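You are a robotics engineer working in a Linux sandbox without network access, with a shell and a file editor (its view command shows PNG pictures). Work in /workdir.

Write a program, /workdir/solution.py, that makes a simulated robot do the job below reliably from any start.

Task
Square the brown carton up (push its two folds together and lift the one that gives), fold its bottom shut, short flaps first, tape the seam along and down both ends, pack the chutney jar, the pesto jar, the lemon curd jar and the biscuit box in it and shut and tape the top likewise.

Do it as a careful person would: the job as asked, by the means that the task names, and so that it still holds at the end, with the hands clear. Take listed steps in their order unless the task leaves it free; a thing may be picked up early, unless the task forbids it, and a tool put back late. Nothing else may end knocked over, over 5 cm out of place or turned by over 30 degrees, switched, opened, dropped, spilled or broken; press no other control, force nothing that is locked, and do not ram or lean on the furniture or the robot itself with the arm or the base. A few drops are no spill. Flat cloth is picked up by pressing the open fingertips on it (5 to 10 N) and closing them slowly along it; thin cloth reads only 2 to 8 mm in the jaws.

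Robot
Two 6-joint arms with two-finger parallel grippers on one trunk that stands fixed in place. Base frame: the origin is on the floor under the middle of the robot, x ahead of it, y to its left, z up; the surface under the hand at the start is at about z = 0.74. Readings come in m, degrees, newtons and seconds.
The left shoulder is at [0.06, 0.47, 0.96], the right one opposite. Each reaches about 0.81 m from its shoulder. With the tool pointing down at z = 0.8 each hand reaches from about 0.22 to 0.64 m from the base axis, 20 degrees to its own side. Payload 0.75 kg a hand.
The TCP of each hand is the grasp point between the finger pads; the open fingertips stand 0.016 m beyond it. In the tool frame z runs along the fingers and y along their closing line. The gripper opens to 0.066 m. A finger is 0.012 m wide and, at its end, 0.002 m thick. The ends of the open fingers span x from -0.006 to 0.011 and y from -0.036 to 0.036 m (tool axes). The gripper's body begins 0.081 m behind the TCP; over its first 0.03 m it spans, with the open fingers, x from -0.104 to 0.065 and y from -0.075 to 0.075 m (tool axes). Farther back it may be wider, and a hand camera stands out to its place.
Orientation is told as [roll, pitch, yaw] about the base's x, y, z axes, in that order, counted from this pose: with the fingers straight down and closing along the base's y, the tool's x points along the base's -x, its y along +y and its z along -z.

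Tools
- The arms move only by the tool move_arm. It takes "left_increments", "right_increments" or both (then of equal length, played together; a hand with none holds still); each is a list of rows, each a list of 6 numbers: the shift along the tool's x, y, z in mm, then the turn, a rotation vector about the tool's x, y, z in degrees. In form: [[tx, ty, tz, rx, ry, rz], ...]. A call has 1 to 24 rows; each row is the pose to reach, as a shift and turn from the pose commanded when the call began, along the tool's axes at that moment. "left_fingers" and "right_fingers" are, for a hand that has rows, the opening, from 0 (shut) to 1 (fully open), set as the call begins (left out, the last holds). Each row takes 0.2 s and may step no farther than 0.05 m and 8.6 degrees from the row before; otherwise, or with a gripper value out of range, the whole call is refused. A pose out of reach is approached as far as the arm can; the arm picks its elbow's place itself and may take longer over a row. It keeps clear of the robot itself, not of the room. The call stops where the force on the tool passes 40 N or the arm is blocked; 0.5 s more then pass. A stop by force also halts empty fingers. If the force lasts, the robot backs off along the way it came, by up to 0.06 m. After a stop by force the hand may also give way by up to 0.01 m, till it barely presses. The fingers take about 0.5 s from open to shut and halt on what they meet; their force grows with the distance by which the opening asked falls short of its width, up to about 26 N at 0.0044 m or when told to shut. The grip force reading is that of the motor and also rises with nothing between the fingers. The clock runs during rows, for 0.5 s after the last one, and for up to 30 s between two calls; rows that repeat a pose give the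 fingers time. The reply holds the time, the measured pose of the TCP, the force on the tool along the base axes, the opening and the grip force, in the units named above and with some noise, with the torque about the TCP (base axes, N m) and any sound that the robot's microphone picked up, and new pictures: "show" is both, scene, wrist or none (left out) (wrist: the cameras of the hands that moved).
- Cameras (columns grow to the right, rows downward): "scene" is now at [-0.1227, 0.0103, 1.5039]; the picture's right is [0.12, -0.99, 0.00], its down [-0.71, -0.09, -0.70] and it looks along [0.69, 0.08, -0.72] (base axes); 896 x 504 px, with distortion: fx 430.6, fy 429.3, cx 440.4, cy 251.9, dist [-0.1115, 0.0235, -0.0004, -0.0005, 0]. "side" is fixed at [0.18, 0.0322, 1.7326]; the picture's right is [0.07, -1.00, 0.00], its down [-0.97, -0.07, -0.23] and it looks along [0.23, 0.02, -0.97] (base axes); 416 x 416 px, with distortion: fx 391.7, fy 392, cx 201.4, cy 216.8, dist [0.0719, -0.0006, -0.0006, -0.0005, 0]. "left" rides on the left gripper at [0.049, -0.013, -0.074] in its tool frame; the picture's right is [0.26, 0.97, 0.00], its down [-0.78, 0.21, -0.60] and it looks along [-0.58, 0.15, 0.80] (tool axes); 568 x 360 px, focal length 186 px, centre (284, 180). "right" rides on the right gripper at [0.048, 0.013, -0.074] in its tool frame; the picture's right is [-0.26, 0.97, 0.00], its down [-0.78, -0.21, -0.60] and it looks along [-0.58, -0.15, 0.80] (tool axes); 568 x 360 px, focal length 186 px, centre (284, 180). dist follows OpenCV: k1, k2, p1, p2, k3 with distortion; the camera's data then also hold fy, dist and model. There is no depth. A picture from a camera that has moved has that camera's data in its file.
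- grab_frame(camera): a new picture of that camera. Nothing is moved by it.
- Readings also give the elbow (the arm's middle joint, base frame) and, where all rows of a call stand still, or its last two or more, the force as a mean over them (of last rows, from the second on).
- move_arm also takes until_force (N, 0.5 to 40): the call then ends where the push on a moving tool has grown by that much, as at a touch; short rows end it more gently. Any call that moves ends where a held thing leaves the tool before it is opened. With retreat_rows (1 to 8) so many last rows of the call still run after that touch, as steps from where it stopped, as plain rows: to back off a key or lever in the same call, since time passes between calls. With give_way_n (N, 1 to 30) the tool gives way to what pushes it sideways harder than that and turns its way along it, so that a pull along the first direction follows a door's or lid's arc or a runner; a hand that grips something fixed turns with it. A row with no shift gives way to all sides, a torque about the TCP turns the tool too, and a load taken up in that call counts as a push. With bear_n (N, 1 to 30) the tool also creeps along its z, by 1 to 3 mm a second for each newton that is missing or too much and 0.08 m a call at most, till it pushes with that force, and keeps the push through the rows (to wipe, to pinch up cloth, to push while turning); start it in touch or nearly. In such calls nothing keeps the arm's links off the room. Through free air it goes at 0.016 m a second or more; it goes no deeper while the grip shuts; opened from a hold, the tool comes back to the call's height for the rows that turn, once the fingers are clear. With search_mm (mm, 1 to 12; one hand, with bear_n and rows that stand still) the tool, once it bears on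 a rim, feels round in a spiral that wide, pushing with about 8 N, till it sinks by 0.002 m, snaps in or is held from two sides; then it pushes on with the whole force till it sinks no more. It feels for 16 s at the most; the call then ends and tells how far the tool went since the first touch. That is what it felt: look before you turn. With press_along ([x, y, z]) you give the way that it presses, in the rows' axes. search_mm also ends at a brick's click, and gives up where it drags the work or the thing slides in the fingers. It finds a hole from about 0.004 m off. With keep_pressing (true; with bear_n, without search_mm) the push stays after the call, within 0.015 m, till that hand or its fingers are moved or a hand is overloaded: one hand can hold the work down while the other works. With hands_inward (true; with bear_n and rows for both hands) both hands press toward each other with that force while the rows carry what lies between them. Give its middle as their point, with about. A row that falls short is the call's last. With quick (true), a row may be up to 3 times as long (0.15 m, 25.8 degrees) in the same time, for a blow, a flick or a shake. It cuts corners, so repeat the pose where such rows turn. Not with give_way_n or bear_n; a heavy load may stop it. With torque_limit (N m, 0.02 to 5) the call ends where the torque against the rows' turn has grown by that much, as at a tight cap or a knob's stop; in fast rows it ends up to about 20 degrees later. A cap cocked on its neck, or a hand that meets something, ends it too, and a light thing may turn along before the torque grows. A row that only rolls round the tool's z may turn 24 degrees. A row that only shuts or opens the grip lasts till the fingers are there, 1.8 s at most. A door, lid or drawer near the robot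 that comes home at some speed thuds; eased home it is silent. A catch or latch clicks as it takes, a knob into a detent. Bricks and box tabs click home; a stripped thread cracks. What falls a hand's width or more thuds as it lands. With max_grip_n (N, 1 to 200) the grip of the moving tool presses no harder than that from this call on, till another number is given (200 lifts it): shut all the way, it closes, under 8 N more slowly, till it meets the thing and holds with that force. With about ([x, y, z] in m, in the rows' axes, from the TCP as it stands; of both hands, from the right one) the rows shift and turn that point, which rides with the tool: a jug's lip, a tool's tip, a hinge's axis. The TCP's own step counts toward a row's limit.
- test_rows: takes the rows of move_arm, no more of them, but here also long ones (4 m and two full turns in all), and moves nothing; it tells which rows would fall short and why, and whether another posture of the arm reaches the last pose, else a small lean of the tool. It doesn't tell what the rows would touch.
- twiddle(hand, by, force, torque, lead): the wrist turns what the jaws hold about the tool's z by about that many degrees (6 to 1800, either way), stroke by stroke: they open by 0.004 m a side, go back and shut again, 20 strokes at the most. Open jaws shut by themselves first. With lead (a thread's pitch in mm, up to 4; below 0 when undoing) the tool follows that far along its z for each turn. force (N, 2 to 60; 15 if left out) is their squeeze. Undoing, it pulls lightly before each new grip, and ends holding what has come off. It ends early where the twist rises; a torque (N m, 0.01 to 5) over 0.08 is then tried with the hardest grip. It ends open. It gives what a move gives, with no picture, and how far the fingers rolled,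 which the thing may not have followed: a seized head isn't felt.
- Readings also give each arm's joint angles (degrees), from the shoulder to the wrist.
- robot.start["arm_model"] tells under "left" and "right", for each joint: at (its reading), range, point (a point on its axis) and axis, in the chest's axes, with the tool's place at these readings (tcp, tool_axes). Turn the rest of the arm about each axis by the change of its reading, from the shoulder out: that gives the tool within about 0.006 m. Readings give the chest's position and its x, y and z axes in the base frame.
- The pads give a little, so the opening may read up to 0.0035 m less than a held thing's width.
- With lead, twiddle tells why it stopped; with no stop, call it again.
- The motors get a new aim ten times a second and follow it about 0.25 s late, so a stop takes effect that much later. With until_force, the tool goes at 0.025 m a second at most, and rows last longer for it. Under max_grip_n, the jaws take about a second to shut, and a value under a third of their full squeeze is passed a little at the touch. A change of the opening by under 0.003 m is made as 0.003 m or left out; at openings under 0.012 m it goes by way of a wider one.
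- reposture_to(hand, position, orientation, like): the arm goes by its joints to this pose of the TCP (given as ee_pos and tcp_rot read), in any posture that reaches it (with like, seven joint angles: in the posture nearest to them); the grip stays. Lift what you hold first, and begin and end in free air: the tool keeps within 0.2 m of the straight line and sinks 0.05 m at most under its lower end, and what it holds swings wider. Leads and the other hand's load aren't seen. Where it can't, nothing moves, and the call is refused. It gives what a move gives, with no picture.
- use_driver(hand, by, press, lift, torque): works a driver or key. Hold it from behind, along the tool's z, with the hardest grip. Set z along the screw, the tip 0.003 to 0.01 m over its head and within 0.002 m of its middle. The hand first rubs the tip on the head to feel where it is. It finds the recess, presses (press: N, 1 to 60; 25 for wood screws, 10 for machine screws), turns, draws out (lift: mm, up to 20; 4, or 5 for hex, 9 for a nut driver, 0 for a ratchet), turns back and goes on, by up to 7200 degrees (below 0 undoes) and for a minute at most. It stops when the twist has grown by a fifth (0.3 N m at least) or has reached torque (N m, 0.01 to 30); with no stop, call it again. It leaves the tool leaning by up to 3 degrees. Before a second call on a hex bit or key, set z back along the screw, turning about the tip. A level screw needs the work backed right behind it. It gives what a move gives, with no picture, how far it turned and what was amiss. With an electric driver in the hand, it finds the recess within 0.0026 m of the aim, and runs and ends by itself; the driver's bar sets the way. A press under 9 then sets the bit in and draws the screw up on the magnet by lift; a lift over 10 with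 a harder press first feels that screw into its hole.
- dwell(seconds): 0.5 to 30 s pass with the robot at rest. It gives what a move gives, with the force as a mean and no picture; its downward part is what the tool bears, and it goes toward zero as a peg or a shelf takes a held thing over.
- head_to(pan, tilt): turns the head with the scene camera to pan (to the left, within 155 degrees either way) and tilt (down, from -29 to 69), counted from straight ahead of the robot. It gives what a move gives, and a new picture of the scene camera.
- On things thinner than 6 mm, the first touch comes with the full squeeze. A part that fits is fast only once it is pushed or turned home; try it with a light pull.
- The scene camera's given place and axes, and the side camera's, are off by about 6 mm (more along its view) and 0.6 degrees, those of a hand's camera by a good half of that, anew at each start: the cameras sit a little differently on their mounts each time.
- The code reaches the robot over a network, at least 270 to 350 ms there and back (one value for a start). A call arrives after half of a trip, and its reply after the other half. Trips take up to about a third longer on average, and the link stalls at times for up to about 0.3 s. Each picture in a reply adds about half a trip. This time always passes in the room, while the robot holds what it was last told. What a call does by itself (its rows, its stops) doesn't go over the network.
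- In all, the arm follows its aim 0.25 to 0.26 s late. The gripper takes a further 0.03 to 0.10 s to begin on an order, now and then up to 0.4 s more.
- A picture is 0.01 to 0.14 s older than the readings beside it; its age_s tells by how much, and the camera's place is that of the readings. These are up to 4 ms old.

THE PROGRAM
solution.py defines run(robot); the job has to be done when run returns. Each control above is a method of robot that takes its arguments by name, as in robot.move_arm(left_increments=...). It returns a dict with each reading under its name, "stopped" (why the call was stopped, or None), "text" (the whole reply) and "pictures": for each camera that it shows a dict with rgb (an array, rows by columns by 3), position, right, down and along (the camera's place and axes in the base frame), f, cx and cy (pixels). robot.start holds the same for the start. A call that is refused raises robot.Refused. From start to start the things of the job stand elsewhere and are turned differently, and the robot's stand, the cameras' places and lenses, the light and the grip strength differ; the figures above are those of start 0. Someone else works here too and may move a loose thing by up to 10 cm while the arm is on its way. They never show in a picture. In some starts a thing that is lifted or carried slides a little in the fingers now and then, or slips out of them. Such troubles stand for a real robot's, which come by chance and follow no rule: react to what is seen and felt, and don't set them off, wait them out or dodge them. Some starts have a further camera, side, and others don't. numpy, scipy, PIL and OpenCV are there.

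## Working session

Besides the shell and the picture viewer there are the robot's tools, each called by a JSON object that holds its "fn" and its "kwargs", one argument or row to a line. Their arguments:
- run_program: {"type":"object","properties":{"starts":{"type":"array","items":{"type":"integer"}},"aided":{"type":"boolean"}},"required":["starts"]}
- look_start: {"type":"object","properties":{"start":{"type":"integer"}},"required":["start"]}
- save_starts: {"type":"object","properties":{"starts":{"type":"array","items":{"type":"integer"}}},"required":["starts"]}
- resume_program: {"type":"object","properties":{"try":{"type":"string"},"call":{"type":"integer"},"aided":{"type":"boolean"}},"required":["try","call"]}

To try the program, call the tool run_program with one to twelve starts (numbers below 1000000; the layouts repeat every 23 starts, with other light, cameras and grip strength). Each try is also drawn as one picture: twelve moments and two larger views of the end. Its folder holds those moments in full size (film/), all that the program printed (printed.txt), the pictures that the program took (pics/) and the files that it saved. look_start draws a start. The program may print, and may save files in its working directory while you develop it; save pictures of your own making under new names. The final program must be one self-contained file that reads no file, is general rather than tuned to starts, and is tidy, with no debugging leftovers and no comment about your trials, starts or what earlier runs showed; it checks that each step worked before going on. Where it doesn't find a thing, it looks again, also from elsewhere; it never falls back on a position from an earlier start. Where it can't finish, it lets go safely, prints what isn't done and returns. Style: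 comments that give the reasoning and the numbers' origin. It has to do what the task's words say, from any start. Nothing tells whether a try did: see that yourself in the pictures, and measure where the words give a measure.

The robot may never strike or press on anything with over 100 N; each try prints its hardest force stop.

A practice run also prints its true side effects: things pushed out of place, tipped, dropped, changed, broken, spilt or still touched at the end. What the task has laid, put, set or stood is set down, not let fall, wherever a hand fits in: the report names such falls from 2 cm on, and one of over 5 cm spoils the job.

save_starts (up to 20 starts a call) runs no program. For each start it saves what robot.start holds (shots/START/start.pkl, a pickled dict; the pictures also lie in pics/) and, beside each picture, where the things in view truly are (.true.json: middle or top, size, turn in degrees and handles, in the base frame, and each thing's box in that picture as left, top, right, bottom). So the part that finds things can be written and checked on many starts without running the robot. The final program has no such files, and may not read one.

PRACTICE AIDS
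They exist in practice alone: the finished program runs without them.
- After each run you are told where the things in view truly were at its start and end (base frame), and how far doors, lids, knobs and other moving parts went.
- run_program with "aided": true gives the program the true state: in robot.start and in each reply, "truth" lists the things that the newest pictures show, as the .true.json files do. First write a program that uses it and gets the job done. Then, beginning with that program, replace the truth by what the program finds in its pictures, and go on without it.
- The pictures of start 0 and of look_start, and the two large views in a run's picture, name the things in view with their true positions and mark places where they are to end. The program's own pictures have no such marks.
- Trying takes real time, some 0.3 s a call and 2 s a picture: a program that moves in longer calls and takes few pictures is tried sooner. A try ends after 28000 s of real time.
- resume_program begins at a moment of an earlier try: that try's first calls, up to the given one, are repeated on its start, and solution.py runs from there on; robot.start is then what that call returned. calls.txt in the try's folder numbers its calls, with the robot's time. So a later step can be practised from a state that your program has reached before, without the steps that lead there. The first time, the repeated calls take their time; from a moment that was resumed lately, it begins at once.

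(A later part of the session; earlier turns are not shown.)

{"fn": "run_program", "kwargs": {
  "starts": [115,118,122,123,124,127,128,129,130,132,133,134],
  "aided": true
}}

```text
start 115: the program ran to its end; ended at 1359 s after 805 calls; force stops 1, the hardest at 40 N; side effects: none; picture: runs/124_start115/film.png
truly, at the start (base frame, m): brown carton middle [0.358, 0.006, 0.742], turned -72.0 degrees; chutney jar middle [0.684, 0.192, 0.778], turned 73.0 degrees; brown carton inside top [0.316, -0.008, 0.818], turned -72.0 degrees; pesto jar middle [0.605, 0.205, 0.778], turned 82.0 degrees; lemon curd jar middle [0.526, 0.217, 0.778], turned 91.0 degrees; biscuit box middle [0.447, 0.229, 0.774], turned 81.0 degrees; brown carton left bottom flap middle [0.27, 0.004, 0.748], turned to 0.0 degrees (shut 90.0, open 0.0); brown carton front bottom flap middle [0.274, -0.021, 0.742], turned to 0.0 degrees (shut 90.0, open 0.0); brown carton left wall middle [0.351, 0.03, 0.748], turned to 2.0 degrees (shut 90.0, open 0.0); brown carton back bottom flap middle [0.319, -0.164, 0.751], turned to 0.0 degrees (shut 90.0, open 0.0); brown carton back wall middle [0.404, -0.137, 0.751], turned to 178.0 degrees (shut 90.0, open 0.0); brown carton left top flap middle [0.432, 0.056, 0.748], turned to 0.0 degrees (shut 90.0, open 0.0); brown carton front top flap middle [0.443, 0.033, 0.742], turned to 0.0 degrees (shut 90.0, open 0.0); brown carton back top flap middle [0.488, -0.11, 0.751], turned to 0.0 degrees (shut 90.0, open 0.0); pantry tray middle [0.558, 0.212, 0.746], turned 81.0 degrees
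truly, at the end (base frame, m): brown carton middle [0.37, -0.056, 0.792], turned -34.0 degrees; chutney jar middle [0.267, -0.122, 0.782], turned -30.0 degrees; pesto jar middle [0.327, -0.162, 0.781], turned -29.0 degrees; lemon curd jar middle [0.393, -0.143, 0.782], turned 37.0 degrees; biscuit box middle [0.334, -0.083, 0.776], turned 59.0 degrees; brown carton back top flap middle [0.312, -0.155, 0.843], turned to 90.2 degrees (shut 90.0, open 0.0); brown carton right top flap middle [0.382, -0.158, 0.839], turned to 90.0 degrees (shut 90.0, open 0.0); brown carton back wall middle [0.29, -0.187, 0.792], turned to 92.5 degrees (shut 90.0, open 0.0); brown carton left top flap middle [0.278, -0.085, 0.839], turned to 90.0 degrees (shut 90.0, open 0.0); brown carton front top flap middle [0.349, -0.087, 0.843], turned to 90.3 degrees (shut 90.0, open 0.0); brown carton left wall middle [0.245, -0.065, 0.792], turned to 87.5 degrees (shut 90.0, open 0.0); brown carton back bottom flap middle [0.312, -0.155, 0.742], turned to 90.0 degrees (shut 90.0, open 0.0); brown carton left bottom flap middle [0.278, -0.085, 0.745], turned to 89.7 degrees (shut 90.0, open 0.0); brown carton front bottom flap middle [0.349, -0.087, 0.742], turned to 90.0 degrees (shut 90.0, open 0.0); pantry tray middle [0.558, 0.212, 0.746], turned 81.0 degrees
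truly, parts that move: brown carton left bottom flap turns from 90 (shut) to 0 (open) degrees: 0 at the start, -1.7 to 99.4 on the way, 89.7 at the end; brown carton front bottom flap turns from 90 (shut) to 0 (open) degrees: 0 at the start, -53.1 to 90.3 on the way, 90 at the end; brown carton left wall turns from 90 (shut) to 0 (open) degrees: 2 at the start, 2 to 135 on the way, 87.5 at the end; brown carton back bottom flap turns from 90 (shut) to 0 (open) degrees: 0 at the start, -12.7 to 90.3 on the way, 90 at the end; brown carton back wall turns from 90 (shut) to 0 (open) degrees: 178 at the start, 45 to 178 on the way, 92.5 at the end; brown carton left top flap turns from 90 (shut) to 0 (open) degrees: 0 at the start, -30.3 to 106.7 on the way, 90 at the end; brown carton front top flap turns from 90 (shut) to 0 (open) degrees: 0 at the start, -49.6 to 90.3 on the way, 90.3 at the end; brown carton back top flap turns from 90 (shut) to 0 (open) degrees: 0 at the start, -50.8 to 90.4 on the way, 90.2 at the end
While packing: stopped in row 3 (left hand): the force on the tool passed its limit at 40 N.
ALL DONE

start 118: the program ran to its end; ended at 1424 s after 811 calls; force stops 0; side effects: none; picture: runs/124_start118/film.png
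truly, at the start (base frame, m): brown carton middle [0.434, -0.184, 0.742], turned -57.0 degrees; chutney jar middle [0.54, 0.04, 0.778], turned 55.0 degrees; brown carton inside top [0.397, -0.209, 0.818], turned -57.0 degrees; pesto jar middle [0.469, 0.077, 0.778], turned 64.0 degrees; lemon curd jar middle [0.397, 0.113, 0.778], turned 73.0 degrees; biscuit box middle [0.326, 0.15, 0.774], turned 63.0 degrees; pantry tray middle [0.426, 0.099, 0.746], turned 63.0 degrees; brown carton left bottom flap middle [0.349, -0.21, 0.748], turned to 0.0 degrees (shut 90.0, open 0.0); brown carton front bottom flap middle [0.36, -0.233, 0.742], turned to 0.0 degrees (shut 90.0, open 0.0); brown carton left wall middle [0.421, -0.163, 0.748], turned to 2.0 degrees (shut 90.0, open 0.0); brown carton left top flap middle [0.492, -0.117, 0.748], turned to 0.0 degrees (shut 90.0, open 0.0); brown carton front top flap middle [0.509, -0.136, 0.742], turned to 0.0 degrees (shut 90.0, open 0.0); brown carton back bottom flap middle [0.442, -0.358, 0.751], turned to 0.0 degrees (shut 90.0, open 0.0); brown carton back wall middle [0.516, -0.31, 0.751], turned to 178.0 degrees (shut 90.0, open 0.0); brown carton back top flap middle [0.591, -0.261, 0.751], turned to 0.0 degrees (shut 90.0, open 0.0)
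truly, at the end (base frame, m): brown carton middle [0.37, -0.051, 0.792], turned -32.0 degrees; chutney jar middle [0.269, -0.115, 0.782], turned 0.0 degrees; brown carton inside top [0.329, -0.117, 0.748], turned -32.0 degrees; pesto jar middle [0.329, -0.159, 0.781], turned 13.0 degrees; lemon curd jar middle [0.395, -0.141, 0.782], turned 90.0 degrees; biscuit box middle [0.335, -0.08, 0.776], turned 60.0 degrees; brown carton back top flap middle [0.314, -0.153, 0.843], turned to 90.2 degrees (shut 90.0, open 0.0); brown carton right top flap middle [0.385, -0.153, 0.839], turned to 90.0 degrees (shut 90.0, open 0.0); brown carton back wall middle [0.294, -0.185, 0.792], turned to 92.5 degrees (shut 90.0, open 0.0); brown carton left top flap middle [0.278, -0.083, 0.839], turned to 90.0 degrees (shut 90.0, open 0.0); brown carton front top flap middle [0.349, -0.084, 0.843], turned to 90.3 degrees (shut 90.0, open 0.0); brown carton right wall middle [0.418, -0.172, 0.792], turned to 87.5 degrees (shut 90.0, open 0.0); brown carton left wall middle [0.245, -0.064, 0.792], turned to 87.5 degrees (shut 90.0, open 0.0); brown carton back bottom flap middle [0.314, -0.153, 0.742], turned to 90.0 degrees (shut 90.0, open 0.0); brown carton left bottom flap middle [0.278, -0.083, 0.745], turned to 89.7 degrees (shut 90.0, open 0.0); brown carton front bottom flap middle [0.349, -0.084, 0.742], turned to 90.0 degrees (shut 90.0, open 0.0)
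truly, parts that move: brown carton left bottom flap turns from 90 (shut) to 0 (open) degrees: 0 at the start, -2.3 to 95.9 on the way, 89.7 at the end; brown carton front bottom flap turns from 90 (shut) to 0 (open) degrees: 0 at the start, -54.8 to 90.3 on the way, 90 at the end; brown carton left wall turns from 90 (shut) to 0 (open) degrees: 2 at the start, 2 to 135 on the way, 87.5 at the end; brown carton left top flap turns from 90 (shut) to 0 (open) degrees: 0 at the start, -30.7 to 106.8 on the way, 90 at the end; brown carton front top flap turns from 90 (shut) to 0 (open) degrees: 0 at the start, -50.6 to 90.3 on the way, 90.3 at the end; brown carton back bottom flap turns from 90 (shut) to 0 (open) degrees: 0 at the start, -13.5 to 90.3 on the way, 90 at the end; brown carton back wall turns from 90 (shut) to 0 (open) degrees: 178 at the start, 45 to 178 on the way, 92.5 at the end; brown carton back top flap turns from 90 (shut) to 0 (open) degrees: 0 at the start, -49.8 to 90.3 on the way, 90.2 at the end
ALL DONE

start 122: the program ran to its end; ended at 992 s after 580 calls; force stops 0; side effects: carton right is still touched; picture: runs/124_start122/film.png
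truly, at the start (base frame, m): chutney jar middle [0.46, 0.131, 0.778], turned -90.0 degrees; brown carton inside top [0.426, -0.19, 0.818], turned -85.0 degrees; pesto jar middle [0.539, 0.142, 0.778], turned -81.0 degrees; lemon curd jar middle [0.619, 0.154, 0.778], turned -72.0 degrees; biscuit box middle [0.698, 0.165, 0.774], turned -82.0 degrees; brown carton left bottom flap middle [0.384, -0.169, 0.748], turned to 0.0 degrees (shut 90.0, open 0.0); brown carton front bottom flap middle [0.382, -0.194, 0.742], turned to 0.0 degrees (shut 90.0, open 0.0); brown carton left wall middle [0.468, -0.161, 0.748], turned to 2.0 degrees (shut 90.0, open 0.0); brown carton back bottom flap middle [0.394, -0.343, 0.751], turned to 0.0 degrees (shut 90.0, open 0.0); brown carton left top flap middle [0.553, -0.154, 0.748], turned to 0.0 degrees (shut 90.0, open 0.0); brown carton back wall middle [0.483, -0.336, 0.751], turned to 178.0 degrees (shut 90.0, open 0.0); brown carton front top flap middle [0.559, -0.179, 0.742], turned to 0.0 degrees (shut 90.0, open 0.0)
truly, at the end (base frame, m): brown carton middle [0.273, 0.048, 0.865], turned 178.0 degrees; chutney jar middle [0.46, 0.131, 0.778], turned -90.0 degrees; brown carton inside top [0.258, -0.029, 0.907], turned 178.0 degrees; pesto jar middle [0.539, 0.142, 0.778], turned -81.0 degrees; lemon curd jar middle [0.619, 0.154, 0.778], turned -72.0 degrees; biscuit box middle [0.698, 0.165, 0.774], turned -82.0 degrees; brown carton back bottom flap middle [0.25, -0.104, 0.951], turned to 2.5 degrees (shut 90.0, open 0.0); brown carton back wall middle [0.273, -0.106, 0.865], turned to 87.8 degrees (shut 90.0, open 0.0); brown carton left bottom flap middle [0.321, -0.033, 0.93], turned to 84.6 degrees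 (shut 90.0, open 0.0); brown carton front bottom flap middle [0.252, 0.02, 0.938], turned to 47.1 degrees (shut 90.0, open 0.0); brown carton left wall middle [0.371, -0.033, 0.891], turned to 92.2 degrees (shut 90.0, open 0.0); brown carton right bottom flap middle [0.199, -0.025, 0.894], turned to 88.6 degrees (shut 90.0, open 0.0); brown carton back top flap middle [0.296, -0.106, 0.779], turned to 0.3 degrees (shut 90.0, open 0.0); brown carton left top flap middle [0.392, -0.033, 0.809], turned to 1.2 degrees (shut 90.0, open 0.0); brown carton front top flap middle [0.296, 0.047, 0.779], turned to 1.3 degrees (shut 90.0, open 0.0); yellow napkin middle [0.521, 0.449, 0.742], its own corners [[0.7, 0.273, 0.74], [0.701, 0.626, 0.74], [0.34, 0.623, 0.74], [0.34, 0.274, 0.74]], 100% lying open
truly, parts that move: brown carton left bottom flap turns from 90 (shut) to 0 (open) degrees: 0 at the start, -3.1 to 97.5 on the way, 84.6 at the end; brown carton front bottom flap turns from 90 (shut) to 0 (open) degrees: 0 at the start, -54.6 to 90.3 on the way, 47.1 at the end; brown carton left wall turns from 90 (shut) to 0 (open) degrees: 2 at the start, 2 to 135 on the way, 92.2 at the end; brown carton back bottom flap turns from 90 (shut) to 0 (open) degrees: 0 at the start, -12.7 to 90.3 on the way, 2.5 at the end; brown carton left top flap turns from 90 (shut) to 0 (open) degrees: 0 at the start, -1.4 to 1.3 on the way, 1.2 at the end; brown carton back wall turns from 90 (shut) to 0 (open) degrees: 178 at the start, 45 to 178 on the way, 87.8 at the end; brown carton front top flap turns from 90 (shut) to 0 (open) degrees: 0 at the start, -1.2 to 5.3 on the way, 1.3 at the end; brown carton back top flap turns from 90 (shut) to 0 (open) degrees: 0 at the start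, -0.9 to 5.9 on the way, 0.3 at the end
While shutting and taping the bottom: the tape does not take.
While shutting and taping the bottom: stopped in row 4 (right hand): the arm was blocked.
While shutting and taping the bottom: the carton does not look as it should.
While shutting and taping the bottom: the carton does not look as it should.
NOT DONE shutting and taping the bottom

start 123: the program ran to its end; ended at 1454 s after 882 calls; force stops 0; side effects: none; picture: runs/124_start123/film.png
truly, at the start (base frame, m): brown carton middle [0.437, -0.096, 0.742], turned -58.0 degrees; chutney jar middle [0.369, 0.169, 0.778], turned -85.0 degrees; brown carton inside top [0.399, -0.12, 0.818], turned -58.0 degrees; pesto jar middle [0.447, 0.188, 0.778], turned -76.0 degrees; lemon curd jar middle [0.525, 0.206, 0.778], turned -67.0 degrees; biscuit box middle [0.603, 0.224, 0.774], turned -77.0 degrees; brown carton left bottom flap middle [0.351, -0.12, 0.748], turned to 0.0 degrees (shut 90.0, open 0.0); brown carton front bottom flap middle [0.361, -0.143, 0.742], turned to 0.0 degrees (shut 90.0, open 0.0); brown carton left wall middle [0.423, -0.075, 0.748], turned to 2.0 degrees (shut 90.0, open 0.0); pantry tray middle [0.494, 0.199, 0.746], turned -77.0 degrees; brown carton left top flap middle [0.496, -0.03, 0.748], turned to 0.0 degrees (shut 90.0, open 0.0); brown carton front top flap middle [0.512, -0.049, 0.742], turned to 0.0 degrees (shut 90.0, open 0.0); brown carton back bottom flap middle [0.44, -0.27, 0.751], turned to 0.0 degrees (shut 90.0, open 0.0); brown carton back wall middle [0.516, -0.224, 0.751], turned to 178.0 degrees (shut 90.0, open 0.0); yellow napkin middle [0.471, 0.499, 0.742], its own corners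 [[0.65, 0.323, 0.74], [0.65, 0.677, 0.74], [0.29, 0.673, 0.74], [0.29, 0.324, 0.74]], 100% lying open
truly, at the end (base frame, m): chutney jar middle [0.394, -0.134, 0.782], turned -125.0 degrees; brown carton inside top [0.332, -0.113, 0.748], turned -32.0 degrees; pesto jar middle [0.329, -0.153, 0.78], turned -177.0 degrees; lemon curd jar middle [0.267, -0.111, 0.782], turned -173.0 degrees; biscuit box middle [0.336, -0.079, 0.776], turned -121.0 degrees; brown carton back top flap middle [0.316, -0.149, 0.843], turned to 90.2 degrees (shut 90.0, open 0.0); brown carton right top flap middle [0.387, -0.15, 0.839], turned to 90.0 degrees (shut 90.0, open 0.0); brown carton back wall middle [0.295, -0.181, 0.792], turned to 92.3 degrees (shut 90.0, open 0.0); brown carton left top flap middle [0.281, -0.079, 0.839], turned to 90.0 degrees (shut 90.0, open 0.0); brown carton front top flap middle [0.352, -0.08, 0.843], turned to 90.3 degrees (shut 90.0, open 0.0); brown carton right wall middle [0.42, -0.169, 0.792], turned to 87.7 degrees (shut 90.0, open 0.0); brown carton left wall middle [0.248, -0.06, 0.792], turned to 87.7 degrees (shut 90.0, open 0.0); brown carton back bottom flap middle [0.316, -0.149, 0.742], turned to 90.0 degrees (shut 90.0, open 0.0); brown carton left bottom flap middle [0.281, -0.079, 0.745], turned to 89.7 degrees (shut 90.0, open 0.0); brown carton front bottom flap middle [0.352, -0.08, 0.742], turned to 90.0 degrees (shut 90.0, open 0.0); pantry tray middle [0.494, 0.199, 0.746], turned -77.0 degrees
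truly, parts that move: brown carton left bottom flap turns from 90 (shut) to 0 (open) degrees: 0 at the start, -3 to 99.1 on the way, 89.7 at the end; brown carton front bottom flap turns from 90 (shut) to 0 (open) degrees: 0 at the start, -57.6 to 90.3 on the way, 90 at the end; brown carton left wall turns from 90 (shut) to 0 (open) degrees: 2 at the start, 2 to 135 on the way, 87.7 at the end; brown carton left top flap turns from 90 (shut) to 0 (open) degrees: 0 at the start, -30.7 to 103.9 on the way, 90 at the end; brown carton front top flap turns from 90 (shut) to 0 (open) degrees: 0 at the start, -50.4 to 90.3 on the way, 90.3 at the end; brown carton back bottom flap turns from 90 (shut) to 0 (open) degrees: 0 at the start, -15.4 to 90.3 on the way, 90 at the end; brown carton back wall turns from 90 (shut) to 0 (open) degrees: 178 at the start, 45 to 178 on the way, 92.3 at the end; brown carton back top flap turns from 90 (shut) to 0 (open) degrees: 0 at the start, -50.3 to 90.3 on the way, 90.2 at the end
While shutting and taping the bottom: a long flap does not lie flat.
While shutting and taping the bottom: the hands do not get hold of the flaps.
ALL DONE

start 124: the program ran to its end; ended at 1535 s after 863 calls; force stops 0; side effects: none; picture: runs/124_start124/film.png
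truly, at the start (base frame, m): chutney jar middle [0.39, 0.106, 0.778], turned -92.0 degrees; brown carton inside top [0.483, -0.125, 0.818], turned -117.0 degrees; pesto jar middle [0.469, 0.115, 0.778], turned -83.0 degrees; lemon curd jar middle [0.549, 0.123, 0.778], turned -74.0 degrees; biscuit box middle [0.628, 0.132, 0.774], turned -84.0 degrees; brown carton back bottom flap middle [0.375, -0.238, 0.751], turned to 0.0 degrees (shut 90.0, open 0.0); brown carton right bottom flap middle [0.367, -0.262, 0.744], turned to -0.0 degrees (shut 90.0, open 0.0); brown carton front bottom flap middle [0.444, -0.105, 0.742], turned to 0.0 degrees (shut 90.0, open 0.0); brown carton left bottom flap middle [0.459, -0.084, 0.748], turned to 0.0 degrees (shut 90.0, open 0.0); brown carton back wall middle [0.454, -0.279, 0.751], turned to 178.0 degrees (shut 90.0, open 0.0); brown carton left wall middle [0.535, -0.123, 0.748], turned to 2.0 degrees (shut 90.0, open 0.0); pantry tray middle [0.517, 0.12, 0.746], turned -84.0 degrees; brown carton back top flap middle [0.533, -0.319, 0.751], turned to 0.0 degrees (shut 90.0, open 0.0); brown carton left top flap middle [0.61, -0.162, 0.748], turned to 0.0 degrees (shut 90.0, open 0.0); brown carton front top flap middle [0.602, -0.186, 0.742], turned to 0.0 degrees (shut 90.0, open 0.0)
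truly, at the end (base frame, m): chutney jar middle [0.421, -0.146, 0.782], turned -93.0 degrees; brown carton inside top [0.354, -0.119, 0.748], turned -34.0 degrees; pesto jar middle [0.353, -0.165, 0.781], turned -178.0 degrees; lemon curd jar middle [0.288, -0.124, 0.782], turned -173.0 degrees; biscuit box middle [0.362, -0.083, 0.776], turned -122.0 degrees; brown carton back top flap middle [0.338, -0.155, 0.846], turned to 86.2 degrees (shut 90.0, open 0.0); brown carton right top flap middle [0.409, -0.158, 0.839], turned to 89.6 degrees (shut 90.0, open 0.0); brown carton back wall middle [0.317, -0.187, 0.792], turned to 92.5 degrees (shut 90.0, open 0.0); brown carton left top flap middle [0.305, -0.084, 0.839], turned to 89.6 degrees (shut 90.0, open 0.0); brown carton front top flap middle [0.376, -0.087, 0.845], turned to 86.8 degrees (shut 90.0, open 0.0); brown carton right wall middle [0.441, -0.178, 0.792], turned to 87.5 degrees (shut 90.0, open 0.0); brown carton left wall middle [0.272, -0.064, 0.792], turned to 87.5 degrees (shut 90.0, open 0.0); brown carton back bottom flap middle [0.338, -0.155, 0.742], turned to 90.0 degrees (shut 90.0, open 0.0); brown carton left bottom flap middle [0.305, -0.084, 0.745], turned to 89.7 degrees (shut 90.0, open 0.0); brown carton front bottom flap middle [0.376, -0.087, 0.742], turned to 90.0 degrees (shut 90.0, open 0.0); pantry tray middle [0.517, 0.12, 0.746], turned -84.0 degrees
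truly, parts that move: brown carton back bottom flap turns from 90 (shut) to 0 (open) degrees: 0 at the start, -13 to 90.3 on the way, 90 at the end; brown carton right bottom flap turns from 90 (shut) to 0 (open) degrees: -0 at the start, -0 to 105 on the way, 89.7 at the end; brown carton front bottom flap turns from 90 (shut) to 0 (open) degrees: 0 at the start, -57.9 to 90.3 on the way, 90 at the end; brown carton left bottom flap turns from 90 (shut) to 0 (open) degrees: 0 at the start, -0.6 to 97.9 on the way, 89.7 at the end; brown carton back wall turns from 90 (shut) to 0 (open) degrees: 178 at the start, 45 to 178 on the way, 92.5 at the end; brown carton left wall turns from 90 (shut) to 0 (open) degrees: 2 at the start, 2 to 135 on the way, 87.5 at the end; brown carton back top flap turns from 90 (shut) to 0 (open) degrees: 0 at the start, -42.5 to 90.3 on the way, 86.2 at the end; brown carton left top flap turns from 90 (shut) to 0 (open) degrees: 0 at the start, -31.3 to 107.4 on the way, 89.6 at the end
While packing: the left hand has no proper hold of what it is to pack.
ALL DONE

start 127: the program ran to its end; ended at 1292 s after 761 calls; force stops 0; side effects: none; picture: runs/124_start127/film.png
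truly, at the start (base frame, m): brown carton middle [0.467, -0.066, 0.742], turned -79.0 degrees; chutney jar middle [0.617, 0.203, 0.778], turned 83.0 degrees; brown carton inside top [0.423, -0.075, 0.818], turned -79.0 degrees; pesto jar middle [0.537, 0.201, 0.778], turned 92.0 degrees; lemon curd jar middle [0.457, 0.2, 0.778], turned 101.0 degrees; biscuit box middle [0.377, 0.198, 0.774], turned 91.0 degrees; brown carton left bottom flap middle [0.379, -0.058, 0.748], turned to 0.0 degrees (shut 90.0, open 0.0); brown carton front bottom flap middle [0.38, -0.084, 0.742], turned to 0.0 degrees (shut 90.0, open 0.0); pantry tray middle [0.489, 0.2, 0.746], turned 91.0 degrees; brown carton left wall middle [0.462, -0.042, 0.748], turned to 2.0 degrees (shut 90.0, open 0.0); brown carton back bottom flap middle [0.409, -0.231, 0.751], turned to 0.0 degrees (shut 90.0, open 0.0); yellow napkin middle [0.471, 0.499, 0.742], its own corners [[0.65, 0.323, 0.74], [0.65, 0.677, 0.74], [0.29, 0.673, 0.74], [0.29, 0.324, 0.74]], 100% lying open; brown carton left top flap middle [0.545, -0.025, 0.748], turned to 0.0 degrees (shut 90.0, open 0.0); brown carton back wall middle [0.496, -0.213, 0.751], turned to 178.0 degrees (shut 90.0, open 0.0); brown carton front top flap middle [0.554, -0.049, 0.742], turned to 0.0 degrees (shut 90.0, open 0.0)
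truly, at the end (base frame, m): chutney jar middle [0.271, -0.117, 0.782], turned -25.0 degrees; brown carton inside top [0.335, -0.117, 0.748], turned -32.0 degrees; pesto jar middle [0.334, -0.158, 0.781], turned -16.0 degrees; lemon curd jar middle [0.397, -0.137, 0.782], turned 56.0 degrees; biscuit box middle [0.34, -0.081, 0.776], turned 60.0 degrees; brown carton back top flap middle [0.319, -0.154, 0.843], turned to 90.2 degrees (shut 90.0, open 0.0); brown carton right top flap middle [0.39, -0.155, 0.839], turned to 90.0 degrees (shut 90.0, open 0.0); brown carton back wall middle [0.299, -0.186, 0.792], turned to 92.5 degrees (shut 90.0, open 0.0); brown carton left top flap middle [0.284, -0.084, 0.839], turned to 90.0 degrees (shut 90.0, open 0.0); brown carton front top flap middle [0.355, -0.085, 0.843], turned to 90.3 degrees (shut 90.0, open 0.0); brown carton right wall middle [0.423, -0.174, 0.792], turned to 87.5 degrees (shut 90.0, open 0.0); brown carton left wall middle [0.251, -0.065, 0.792], turned to 87.5 degrees (shut 90.0, open 0.0); brown carton back bottom flap middle [0.319, -0.154, 0.742], turned to 90.0 degrees (shut 90.0, open 0.0); brown carton left bottom flap middle [0.284, -0.084, 0.745], turned to 89.7 degrees (shut 90.0, open 0.0); brown carton front bottom flap middle [0.355, -0.085, 0.742], turned to 90.0 degrees (shut 90.0, open 0.0); pantry tray middle [0.489, 0.2, 0.746], turned 91.0 degrees
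truly, parts that move: brown carton left bottom flap turns from 90 (shut) to 0 (open) degrees: 0 at the start, -1.5 to 97.5 on the way, 89.7 at the end; brown carton front bottom flap turns from 90 (shut) to 0 (open) degrees: 0 at the start, -53.5 to 90.3 on the way, 90 at the end; brown carton left wall turns from 90 (shut) to 0 (open) degrees: 2 at the start, 2 to 135 on the way, 87.5 at the end; brown carton back bottom flap turns from 90 (shut) to 0 (open) degrees: 0 at the start, -13.3 to 90.3 on the way, 90 at the end; brown carton left top flap turns from 90 (shut) to 0 (open) degrees: 0 at the start, -30.5 to 107.1 on the way, 90 at the end; brown carton back wall turns from 90 (shut) to 0 (open) degrees: 178 at the start, 45 to 178 on the way, 92.5 at the end; brown carton front top flap turns from 90 (shut) to 0 (open) degrees: 0 at the start, -53 to 90.3 on the way, 90.3 at the end; brown carton back top flap turns from 90 (shut) to 0 (open) degrees: 0 at the start, -53.7 to 90.3 on the way, 90.2 at the end
ALL DONE

start 128: the program ran to its end; ended at 1299 s after 798 calls; force stops 0; side effects: none; picture: runs/124_start128/film.png
truly, at the start (base frame, m): chutney jar middle [0.603, 0.229, 0.778], turned 101.0 degrees; brown carton inside top [0.394, -0.068, 0.818], turned -83.0 degrees; pesto jar middle [0.528, 0.203, 0.778], turned 110.0 degrees; lemon curd jar middle [0.452, 0.178, 0.778], turned 119.0 degrees; biscuit box middle [0.376, 0.153, 0.774], turned 109.0 degrees; brown carton left bottom flap middle [0.351, -0.047, 0.748], turned to 0.0 degrees (shut 90.0, open 0.0); brown carton front bottom flap middle [0.35, -0.073, 0.742], turned to 0.0 degrees (shut 90.0, open 0.0); brown carton back bottom flap middle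 [0.368, -0.222, 0.751], turned to 0.0 degrees (shut 90.0, open 0.0); brown carton left wall middle [0.436, -0.037, 0.748], turned to 2.0 degrees (shut 90.0, open 0.0); pantry tray middle [0.482, 0.188, 0.746], turned 109.0 degrees; brown carton back wall middle [0.456, -0.211, 0.751], turned to 178.0 degrees (shut 90.0, open 0.0); brown carton left top flap middle [0.52, -0.027, 0.748], turned to 0.0 degrees (shut 90.0, open 0.0); brown carton front top flap middle [0.527, -0.052, 0.742], turned to 0.0 degrees (shut 90.0, open 0.0); brown carton back top flap middle [0.545, -0.201, 0.751], turned to 0.0 degrees (shut 90.0, open 0.0)
truly, at the end (base frame, m): chutney jar middle [0.267, -0.118, 0.782], turned -12.0 degrees; brown carton inside top [0.331, -0.117, 0.748], turned -33.0 degrees; pesto jar middle [0.333, -0.157, 0.781], turned 1.0 degrees; lemon curd jar middle [0.394, -0.137, 0.782], turned 75.0 degrees; biscuit box middle [0.336, -0.078, 0.777], turned 59.0 degrees; brown carton back top flap middle [0.315, -0.153, 0.843], turned to 90.2 degrees (shut 90.0, open 0.0); brown carton right top flap middle [0.386, -0.154, 0.839], turned to 90.0 degrees (shut 90.0, open 0.0); brown carton back wall middle [0.295, -0.185, 0.792], turned to 92.5 degrees (shut 90.0, open 0.0); brown carton left top flap middle [0.281, -0.082, 0.839], turned to 90.0 degrees (shut 90.0, open 0.0); brown carton front top flap middle [0.352, -0.084, 0.843], turned to 90.3 degrees (shut 90.0, open 0.0); brown carton left wall middle [0.248, -0.063, 0.792], turned to 87.5 degrees (shut 90.0, open 0.0); brown carton back bottom flap middle [0.315, -0.153, 0.742], turned to 90.0 degrees (shut 90.0, open 0.0); brown carton left bottom flap middle [0.281, -0.082, 0.745], turned to 89.7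 degrees (shut 90.0, open 0.0); brown carton front bottom flap middle [0.352, -0.084, 0.742], turned to 90.0 degrees (shut 90.0, open 0.0); pantry tray middle [0.482, 0.192, 0.746], turned 108.0 degrees; yellow napkin middle [0.471, 0.499, 0.742], its own corners [[0.65, 0.323, 0.74], [0.651, 0.676, 0.74], [0.29, 0.673, 0.74], [0.29, 0.324, 0.74]], 100% lying open
truly, parts that move: brown carton left bottom flap turns from 90 (shut) to 0 (open) degrees: 0 at the start, -1.7 to 98.4 on the way, 89.7 at the end; brown carton front bottom flap turns from 90 (shut) to 0 (open) degrees: 0 at the start, -55.5 to 90.3 on the way, 90 at the end; brown carton back bottom flap turns from 90 (shut) to 0 (open) degrees: 0 at the start, -13.4 to 90.3 on the way, 90 at the end; brown carton left wall turns from 90 (shut) to 0 (open) degrees: 2 at the start, 2 to 135 on the way, 87.5 at the end; brown carton back wall turns from 90 (shut) to 0 (open) degrees: 178 at the start, 45 to 178 on the way, 92.5 at the end; brown carton left top flap turns from 90 (shut) to 0 (open) degrees: 0 at the start, -31.2 to 105.7 on the way, 90 at the end; brown carton front top flap turns from 90 (shut) to 0 (open) degrees: 0 at the start, -54.4 to 90.3 on the way, 90.3 at the end; brown carton back top flap turns from 90 (shut) to 0 (open) degrees: 0 at the start, -53.1 to 90.3 on the way, 90.2 at the end
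ALL DONE

start 129: the program ran to its end; ended at 1384 s after 820 calls; force stops 0; side effects: none; picture: runs/124_start129/film.png
truly, at the start (base frame, m): brown carton middle [0.448, -0.103, 0.742], turned -62.0 degrees; chutney jar middle [0.353, 0.166, 0.778], turned -107.0 degrees; brown carton inside top [0.409, -0.124, 0.818], turned -62.0 degrees; pesto jar middle [0.432, 0.153, 0.778], turned -98.0 degrees; lemon curd jar middle [0.511, 0.14, 0.778], turned -89.0 degrees; biscuit box middle [0.59, 0.127, 0.774], turned -99.0 degrees; brown carton left bottom flap middle [0.362, -0.121, 0.748], turned to 0.0 degrees (shut 90.0, open 0.0); brown carton front bottom flap middle [0.37, -0.145, 0.742], turned to 0.0 degrees (shut 90.0, open 0.0); brown carton back bottom flap middle [0.441, -0.277, 0.751], turned to 0.0 degrees (shut 90.0, open 0.0); brown carton left wall middle [0.436, -0.081, 0.748], turned to 2.0 degrees (shut 90.0, open 0.0); brown carton back wall middle [0.519, -0.235, 0.751], turned to 178.0 degrees (shut 90.0, open 0.0); brown carton left top flap middle [0.511, -0.041, 0.748], turned to 0.0 degrees (shut 90.0, open 0.0); brown carton front top flap middle [0.527, -0.061, 0.742], turned to 0.0 degrees (shut 90.0, open 0.0); brown carton back top flap middle [0.598, -0.193, 0.751], turned to 0.0 degrees (shut 90.0, open 0.0); pantry tray middle [0.479, 0.145, 0.746], turned -99.0 degrees; red tape gun middle [0.528, -0.477, 0.769], turned -7.0 degrees
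truly, at the end (base frame, m): chutney jar middle [0.393, -0.137, 0.782], turned -143.0 degrees; brown carton inside top [0.331, -0.116, 0.748], turned -32.0 degrees; pesto jar middle [0.331, -0.159, 0.781], turned 165.0 degrees; lemon curd jar middle [0.267, -0.119, 0.782], turned 174.0 degrees; biscuit box middle [0.335, -0.08, 0.776], turned -120.0 degrees; brown carton back top flap middle [0.316, -0.152, 0.843], turned to 90.2 degrees (shut 90.0, open 0.0); brown carton right top flap middle [0.387, -0.153, 0.839], turned to 90.0 degrees (shut 90.0, open 0.0); brown carton back wall middle [0.296, -0.185, 0.792], turned to 92.5 degrees (shut 90.0, open 0.0); brown carton left top flap middle [0.281, -0.083, 0.839], turned to 90.0 degrees (shut 90.0, open 0.0); brown carton front top flap middle [0.352, -0.084, 0.843], turned to 90.3 degrees (shut 90.0, open 0.0); brown carton right wall middle [0.42, -0.172, 0.792], turned to 87.5 degrees (shut 90.0, open 0.0); brown carton left wall middle [0.248, -0.064, 0.792], turned to 87.5 degrees (shut 90.0, open 0.0); brown carton back bottom flap middle [0.316, -0.152, 0.742], turned to 90.0 degrees (shut 90.0, open 0.0); brown carton left bottom flap middle [0.281, -0.083, 0.745], turned to 89.7 degrees (shut 90.0, open 0.0); brown carton front bottom flap middle [0.352, -0.084, 0.742], turned to 90.0 degrees (shut 90.0, open 0.0); pantry tray middle [0.479, 0.145, 0.746], turned -99.0 degrees
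truly, parts that move: brown carton left bottom flap turns from 90 (shut) to 0 (open) degrees: 0 at the start, -1.9 to 98.9 on the way, 89.7 at the end; brown carton front bottom flap turns from 90 (shut) to 0 (open) degrees: 0 at the start, -56.6 to 90.3 on the way, 90 at the end; brown carton back bottom flap turns from 90 (shut) to 0 (open) degrees: 0 at the start, -12.6 to 90.3 on the way, 90 at the end; brown carton left wall turns from 90 (shut) to 0 (open) degrees: 2 at the start, 2 to 135 on the way, 87.5 at the end; brown carton back wall turns from 90 (shut) to 0 (open) degrees: 178 at the start, 45 to 178 on the way, 92.5 at the end; brown carton left top flap turns from 90 (shut) to 0 (open) degrees: 0 at the start, -27.7 to 107 on the way, 90 at the end; brown carton front top flap turns from 90 (shut) to 0 (open) degrees: 0 at the start, -50.4 to 90.3 on the way, 90.3 at the end; brown carton back top flap turns from 90 (shut) to 0 (open) degrees: 0 at the start, -49.5 to 90.3 on the way, 90.2 at the end
ALL DONE

start 130: the program ran to its end; ended at 1393 s after 811 calls; force stops 0; side effects: none; picture: runs/124_start130/film.png
truly, at the start (base frame, m): chutney jar middle [0.418, 0.16, 0.778], turned -97.0 degrees; brown carton inside top [0.434, -0.105, 0.818], turned -113.0 degrees; pesto jar middle [0.498, 0.161, 0.778], turned -88.0 degrees; lemon curd jar middle [0.578, 0.162, 0.778], turned -79.0 degrees; biscuit box middle [0.658, 0.164, 0.774], turned -89.0 degrees; brown carton front bottom flap middle [0.393, -0.088, 0.742], turned to 0.0 degrees (shut 90.0, open 0.0); brown carton left bottom flap middle [0.407, -0.067, 0.748], turned to 0.0 degrees (shut 90.0, open 0.0); brown carton back bottom flap middle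 [0.335, -0.227, 0.751], turned to 0.0 degrees (shut 90.0, open 0.0); brown carton left wall middle [0.485, -0.1, 0.748], turned to 2.0 degrees (shut 90.0, open 0.0); brown carton back wall middle [0.417, -0.261, 0.751], turned to 178.0 degrees (shut 90.0, open 0.0); brown carton left top flap middle [0.563, -0.132, 0.748], turned to 0.0 degrees (shut 90.0, open 0.0); brown carton front top flap middle [0.557, -0.157, 0.742], turned to 0.0 degrees (shut 90.0, open 0.0); brown carton back top flap middle [0.499, -0.295, 0.751], turned to 0.0 degrees (shut 90.0, open 0.0); pantry tray middle [0.546, 0.162, 0.746], turned -89.0 degrees
truly, at the end (base frame, m): chutney jar middle [0.418, -0.145, 0.782], turned -135.0 degrees; brown carton inside top [0.356, -0.121, 0.748], turned -33.0 degrees; pesto jar middle [0.354, -0.163, 0.781], turned 170.0 degrees; lemon curd jar middle [0.294, -0.12, 0.782], turned 176.0 degrees; biscuit box middle [0.362, -0.086, 0.776], turned -121.0 degrees; brown carton back top flap middle [0.34, -0.157, 0.843], turned to 90.2 degrees (shut 90.0, open 0.0); brown carton right top flap middle [0.411, -0.159, 0.839], turned to 90.0 degrees (shut 90.0, open 0.0); brown carton back wall middle [0.319, -0.189, 0.792], turned to 92.6 degrees (shut 90.0, open 0.0); brown carton left top flap middle [0.306, -0.087, 0.839], turned to 90.0 degrees (shut 90.0, open 0.0); brown carton front top flap middle [0.377, -0.088, 0.843], turned to 90.3 degrees (shut 90.0, open 0.0); brown carton left wall middle [0.273, -0.067, 0.792], turned to 87.4 degrees (shut 90.0, open 0.0); brown carton back bottom flap middle [0.34, -0.157, 0.742], turned to 90.0 degrees (shut 90.0, open 0.0); brown carton left bottom flap middle [0.306, -0.087, 0.745], turned to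 89.7 degrees (shut 90.0, open 0.0); brown carton front bottom flap middle [0.377, -0.088, 0.742], turned to 90.0 degrees (shut 90.0, open 0.0); pantry tray middle [0.546, 0.162, 0.746], turned -89.0 degrees; red tape gun middle [0.48, -0.491, 0.769], turned 0.0 degrees
truly, parts that move: brown carton front bottom flap turns from 90 (shut) to 0 (open) degrees: 0 at the start, -54.3 to 90.3 on the way, 90 at the end; brown carton left bottom flap turns from 90 (shut) to 0 (open) degrees: 0 at the start, -0.9 to 97.8 on the way, 89.7 at the end; brown carton back bottom flap turns from 90 (shut) to 0 (open) degrees: 0 at the start, -12.9 to 90.3 on the way, 90 at the end; brown carton left wall turns from 90 (shut) to 0 (open) degrees: 2 at the start, 2 to 135 on the way, 87.4 at the end; brown carton back wall turns from 90 (shut) to 0 (open) degrees: 178 at the start, 45 to 178 on the way, 92.6 at the end; brown carton left top flap turns from 90 (shut) to 0 (open) degrees: 0 at the start, -30.2 to 107.3 on the way, 90 at the end; brown carton front top flap turns from 90 (shut) to 0 (open) degrees: 0 at the start, -45.4 to 90.3 on the way, 90.3 at the end; brown carton back top flap turns from 90 (shut) to 0 (open) degrees: 0 at the start, -46.2 to 90.3 on the way, 90.2 at the end
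ALL DONE

start 132: the program ran to its end; ended at 1358 s after 799 calls; force stops 0; side effects: none; picture: runs/124_start132/film.png
truly, at the start (base frame, m): brown carton middle [0.408, -0.086, 0.742], turned -83.0 degrees; chutney jar middle [0.359, 0.187, 0.778], turned -115.0 degrees; brown carton inside top [0.364, -0.091, 0.818], turned -83.0 degrees; pesto jar middle [0.435, 0.164, 0.778], turned -106.0 degrees; lemon curd jar middle [0.512, 0.14, 0.778], turned -97.0 degrees; biscuit box middle [0.588, 0.117, 0.774], turned -107.0 degrees; brown carton left bottom flap middle [0.32, -0.072, 0.748], turned to 0.0 degrees (shut 90.0, open 0.0); brown carton front bottom flap middle [0.32, -0.097, 0.742], turned to 0.0 degrees (shut 90.0, open 0.0); brown carton left wall middle [0.405, -0.061, 0.748], turned to 2.0 degrees (shut 90.0, open 0.0); brown carton back bottom flap middle [0.339, -0.246, 0.751], turned to 0.0 degrees (shut 90.0, open 0.0); brown carton back wall middle [0.427, -0.234, 0.751], turned to 178.0 degrees (shut 90.0, open 0.0); brown carton left top flap middle [0.489, -0.05, 0.748], turned to 0.0 degrees (shut 90.0, open 0.0); brown carton front top flap middle [0.496, -0.074, 0.742], turned to 0.0 degrees (shut 90.0, open 0.0); brown carton back top flap middle [0.515, -0.223, 0.751], turned to 0.0 degrees (shut 90.0, open 0.0); yellow napkin middle [0.471, 0.499, 0.742], its own corners [[0.65, 0.323, 0.74], [0.651, 0.676, 0.74], [0.29, 0.673, 0.74], [0.29, 0.324, 0.74]], 100% lying open; pantry tray middle [0.481, 0.149, 0.746], turned -107.0 degrees
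truly, at the end (base frame, m): brown carton middle [0.375, -0.052, 0.792], turned -32.0 degrees; chutney jar middle [0.398, -0.137, 0.782], turned -150.0 degrees; brown carton inside top [0.335, -0.117, 0.748], turned -32.0 degrees; pesto jar middle [0.334, -0.156, 0.78], turned 157.0 degrees; lemon curd jar middle [0.274, -0.114, 0.782], turned 161.0 degrees; biscuit box middle [0.342, -0.079, 0.776], turned -119.0 degrees; brown carton back top flap middle [0.32, -0.154, 0.843], turned to 90.2 degrees (shut 90.0, open 0.0); brown carton right top flap middle [0.391, -0.154, 0.839], turned to 90.0 degrees (shut 90.0, open 0.0); brown carton back wall middle [0.3, -0.186, 0.792], turned to 92.6 degrees (shut 90.0, open 0.0); brown carton left top flap middle [0.284, -0.084, 0.839], turned to 90.0 degrees (shut 90.0, open 0.0); brown carton front top flap middle [0.355, -0.085, 0.843], turned to 90.3 degrees (shut 90.0, open 0.0); brown carton left wall middle [0.251, -0.066, 0.792], turned to 87.4 degrees (shut 90.0, open 0.0); brown carton back bottom flap middle [0.32, -0.154, 0.742], turned to 90.0 degrees (shut 90.0, open 0.0); brown carton left bottom flap middle [0.284, -0.084, 0.745], turned to 89.7 degrees (shut 90.0, open 0.0); brown carton front bottom flap middle [0.355, -0.085, 0.742], turned to 90.0 degrees (shut 90.0, open 0.0); pantry tray middle [0.481, 0.15, 0.746], turned -107.0 degrees
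truly, parts that move: brown carton left bottom flap turns from 90 (shut) to 0 (open) degrees: 0 at the start, -0.9 to 98.2 on the way, 89.7 at the end; brown carton front bottom flap turns from 90 (shut) to 0 (open) degrees: 0 at the start, -52 to 90.3 on the way, 90 at the end; brown carton left wall turns from 90 (shut) to 0 (open) degrees: 2 at the start, 2 to 135 on the way, 87.4 at the end; brown carton back bottom flap turns from 90 (shut) to 0 (open) degrees: 0 at the start, -11.4 to 90.3 on the way, 90 at the end; brown carton back wall turns from 90 (shut) to 0 (open) degrees: 178 at the start, 45 to 178 on the way, 92.6 at the end; brown carton left top flap turns from 90 (shut) to 0 (open) degrees: 0 at the start, -30.9 to 105.3 on the way, 90 at the end; brown carton front top flap turns from 90 (shut) to 0 (open) degrees: 0 at the start, -48.8 to 90.3 on the way, 90.3 at the end; brown carton back top flap turns from 90 (shut) to 0 (open) degrees: 0 at the start, -49.9 to 90.3 on the way, 90.2 at the end
ALL DONE

start 133: the program ran to its end; ended at 1391 s after 818 calls; force stops 0; side effects: none; picture: runs/124_start133/film.png
truly, at the start (base frame, m): chutney jar middle [0.614, 0.076, 0.778], turned 57.0 degrees; brown carton inside top [0.513, -0.213, 0.818], turned -134.0 degrees; pesto jar middle [0.542, 0.11, 0.778], turned 66.0 degrees; lemon curd jar middle [0.469, 0.143, 0.778], turned 75.0 degrees; biscuit box middle [0.396, 0.177, 0.774], turned 65.0 degrees; brown carton back bottom flap middle [0.377, -0.289, 0.751], turned to 0.0 degrees (shut 90.0, open 0.0); brown carton right bottom flap middle [0.362, -0.31, 0.744], turned to -0.0 degrees (shut 90.0, open 0.0); pantry tray middle [0.498, 0.13, 0.746],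 turned 65.0 degrees; brown carton front bottom flap middle [0.481, -0.182, 0.742], turned to 0.0 degrees (shut 90.0, open 0.0); brown carton left bottom flap middle [0.502, -0.167, 0.748], turned to 0.0 degrees (shut 90.0, open 0.0); brown carton back wall middle [0.44, -0.351, 0.751], turned to 178.0 degrees (shut 90.0, open 0.0)
truly, at the end (base frame, m): brown carton middle [0.397, -0.05, 0.792], turned -33.0 degrees; chutney jar middle [0.295, -0.114, 0.782], turned -37.0 degrees; brown carton inside top [0.355, -0.114, 0.748], turned -33.0 degrees; pesto jar middle [0.354, -0.156, 0.781], turned -32.0 degrees; lemon curd jar middle [0.417, -0.13, 0.782], turned 33.0 degrees; biscuit box middle [0.362, -0.079, 0.776], turned 59.0 degrees; brown carton back top flap middle [0.34, -0.15, 0.843], turned to 90.2 degrees (shut 90.0, open 0.0); brown carton right top flap middle [0.411, -0.152, 0.839], turned to 90.0 degrees (shut 90.0, open 0.0); brown carton back wall middle [0.319, -0.182, 0.792], turned to 92.5 degrees (shut 90.0, open 0.0); brown carton left top flap middle [0.305, -0.08, 0.839], turned to 90.0 degrees (shut 90.0, open 0.0); brown carton front top flap middle [0.376, -0.082, 0.843], turned to 90.3 degrees (shut 90.0, open 0.0); brown carton left wall middle [0.272, -0.061, 0.792], turned to 87.5 degrees (shut 90.0, open 0.0); brown carton back bottom flap middle [0.34, -0.15, 0.742], turned to 90.0 degrees (shut 90.0, open 0.0); brown carton left bottom flap middle [0.305, -0.08, 0.745], turned to 89.7 degrees (shut 90.0, open 0.0); brown carton front bottom flap middle [0.376, -0.082, 0.742], turned to 90.0 degrees (shut 90.0, open 0.0); pantry tray middle [0.498, 0.13, 0.746], turned 65.0 degrees
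truly, parts that move: brown carton back bottom flap turns from 90 (shut) to 0 (open) degrees: 0 at the start, -15.6 to 90.3 on the way, 90 at the end; brown carton right bottom flap turns from 90 (shut) to 0 (open) degrees: -0 at the start, -0 to 110.8 on the way, 89.7 at the end; brown carton front bottom flap turns from 90 (shut) to 0 (open) degrees: 0 at the start, -55.5 to 90.3 on the way, 90 at the end; brown carton left bottom flap turns from 90 (shut) to 0 (open) degrees: 0 at the start, -2.3 to 98.1 on the way, 89.7 at the end; brown carton back wall turns from 90 (shut) to 0 (open) degrees: 178 at the start, 45 to 178 on the way, 92.5 at the end; brown carton back top flap turns from 90 (shut) to 0 (open) degrees: 0 at the start, -50.5 to 90.3 on the way, 90.2 at the end; brown carton front top flap turns from 90 (shut) to 0 (open) degrees: 0 at the start, -50.9 to 90.3 on the way, 90.3 at the end; brown carton left wall turns from 90 (shut) to 0 (open) degrees: 2 at the start, 2 to 135 on the way, 87.5 at the end
ALL DONE

start 134: the program ran to its end; ended at 1540 s after 873 calls; force stops 0; side effects: none; picture: runs/124_start134/film.png
truly, at the start (base frame, m): brown carton middle [0.401, -0.202, 0.742], turned -68.0 degrees; chutney jar middle [0.628, 0.089, 0.778], turned 61.0 degrees; brown carton inside top [0.36, -0.219, 0.818], turned -68.0 degrees; pesto jar middle [0.553, 0.118, 0.778], turned 70.0 degrees; lemon curd jar middle [0.478, 0.147, 0.778], turned 79.0 degrees; biscuit box middle [0.404, 0.175, 0.774], turned 69.0 degrees; brown carton left wall middle [0.392, -0.179, 0.748], turned to 2.0 degrees (shut 90.0, open 0.0); brown carton left bottom flap middle [0.313, -0.21, 0.748], turned to 0.0 degrees (shut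 90.0, open 0.0); brown carton front bottom flap middle [0.319, -0.235, 0.742], turned to 0.0 degrees (shut 90.0, open 0.0); brown carton left top flap middle [0.471, -0.147, 0.748], turned to 0.0 degrees (shut 90.0, open 0.0); brown carton front top flap middle [0.484, -0.169, 0.742], turned to 0.0 degrees (shut 90.0, open 0.0); brown carton back wall middle [0.457, -0.341, 0.751], turned to 178.0 degrees (shut 90.0, open 0.0); brown carton back bottom flap middle [0.375, -0.374, 0.751], turned to 0.0 degrees (shut 90.0, open 0.0); brown carton back top flap middle [0.54, -0.308, 0.751], turned to 0.0 degrees (shut 90.0, open 0.0); pantry tray middle [0.508, 0.135, 0.746], turned 69.0 degrees; red tape gun middle [0.545, -0.486, 0.769], turned 3.0 degrees
truly, at the end (base frame, m): brown carton middle [0.371, -0.057, 0.792], turned -33.0 degrees; chutney jar middle [0.267, -0.12, 0.782], turned -36.0 degrees; brown carton inside top [0.329, -0.121, 0.748], turned -33.0 degrees; pesto jar middle [0.329, -0.159, 0.781], turned -33.0 degrees; lemon curd jar middle [0.391, -0.141, 0.782], turned 31.0 degrees; biscuit box middle [0.334, -0.082, 0.777], turned 59.0 degrees; brown carton back top flap middle [0.313, -0.157, 0.843], turned to 90.2 degrees (shut 90.0, open 0.0); brown carton right top flap middle [0.384, -0.159, 0.839], turned to 90.0 degrees (shut 90.0, open 0.0); brown carton back wall middle [0.292, -0.189, 0.792], turned to 92.6 degrees (shut 90.0, open 0.0); brown carton left top flap middle [0.279, -0.087, 0.839], turned to 90.0 degrees (shut 90.0, open 0.0); brown carton front top flap middle [0.35, -0.089, 0.843], turned to 90.3 degrees (shut 90.0, open 0.0); brown carton right wall middle [0.417, -0.178, 0.792], turned to 87.4 degrees (shut 90.0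, open 0.0); brown carton left wall middle [0.246, -0.067, 0.792], turned to 87.4 degrees (shut 90.0, open 0.0); brown carton back bottom flap middle [0.313, -0.157, 0.742], turned to 90.0 degrees (shut 90.0, open 0.0); brown carton left bottom flap middle [0.279, -0.087, 0.745], turned to 89.7 degrees (shut 90.0, open 0.0); brown carton front bottom flap middle [0.35, -0.089, 0.742], turned to 90.0 degrees (shut 90.0, open 0.0)
truly, parts that move: brown carton left wall turns from 90 (shut) to 0 (open) degrees: 2 at the start, 2 to 135 on the way, 87.4 at the end; brown carton left bottom flap turns from 90 (shut) to 0 (open) degrees: 0 at the start, -1.5 to 98.2 on the way, 89.7 at the end; brown carton front bottom flap turns from 90 (shut) to 0 (open) degrees: 0 at the start, -54.9 to 90.3 on the way, 90 at the end; brown carton left top flap turns from 90 (shut) to 0 (open) degrees: 0 at the start, -30.6 to 104.9 on the way, 90 at the end; brown carton front top flap turns from 90 (shut) to 0 (open) degrees: 0 at the start, -50.4 to 90.3 on the way, 90.3 at the end; brown carton back wall turns from 90 (shut) to 0 (open) degrees: 178 at the start, 45 to 178 on the way, 92.6 at the end; brown carton back bottom flap turns from 90 (shut) to 0 (open) degrees: 0 at the start, -12.7 to 90.3 on the way, 90 at the end; brown carton back top flap turns from 90 (shut) to 0 (open) degrees: 0 at the start, -49.5 to 90.3 on the way, 90.2 at the end
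ALL DONE
```

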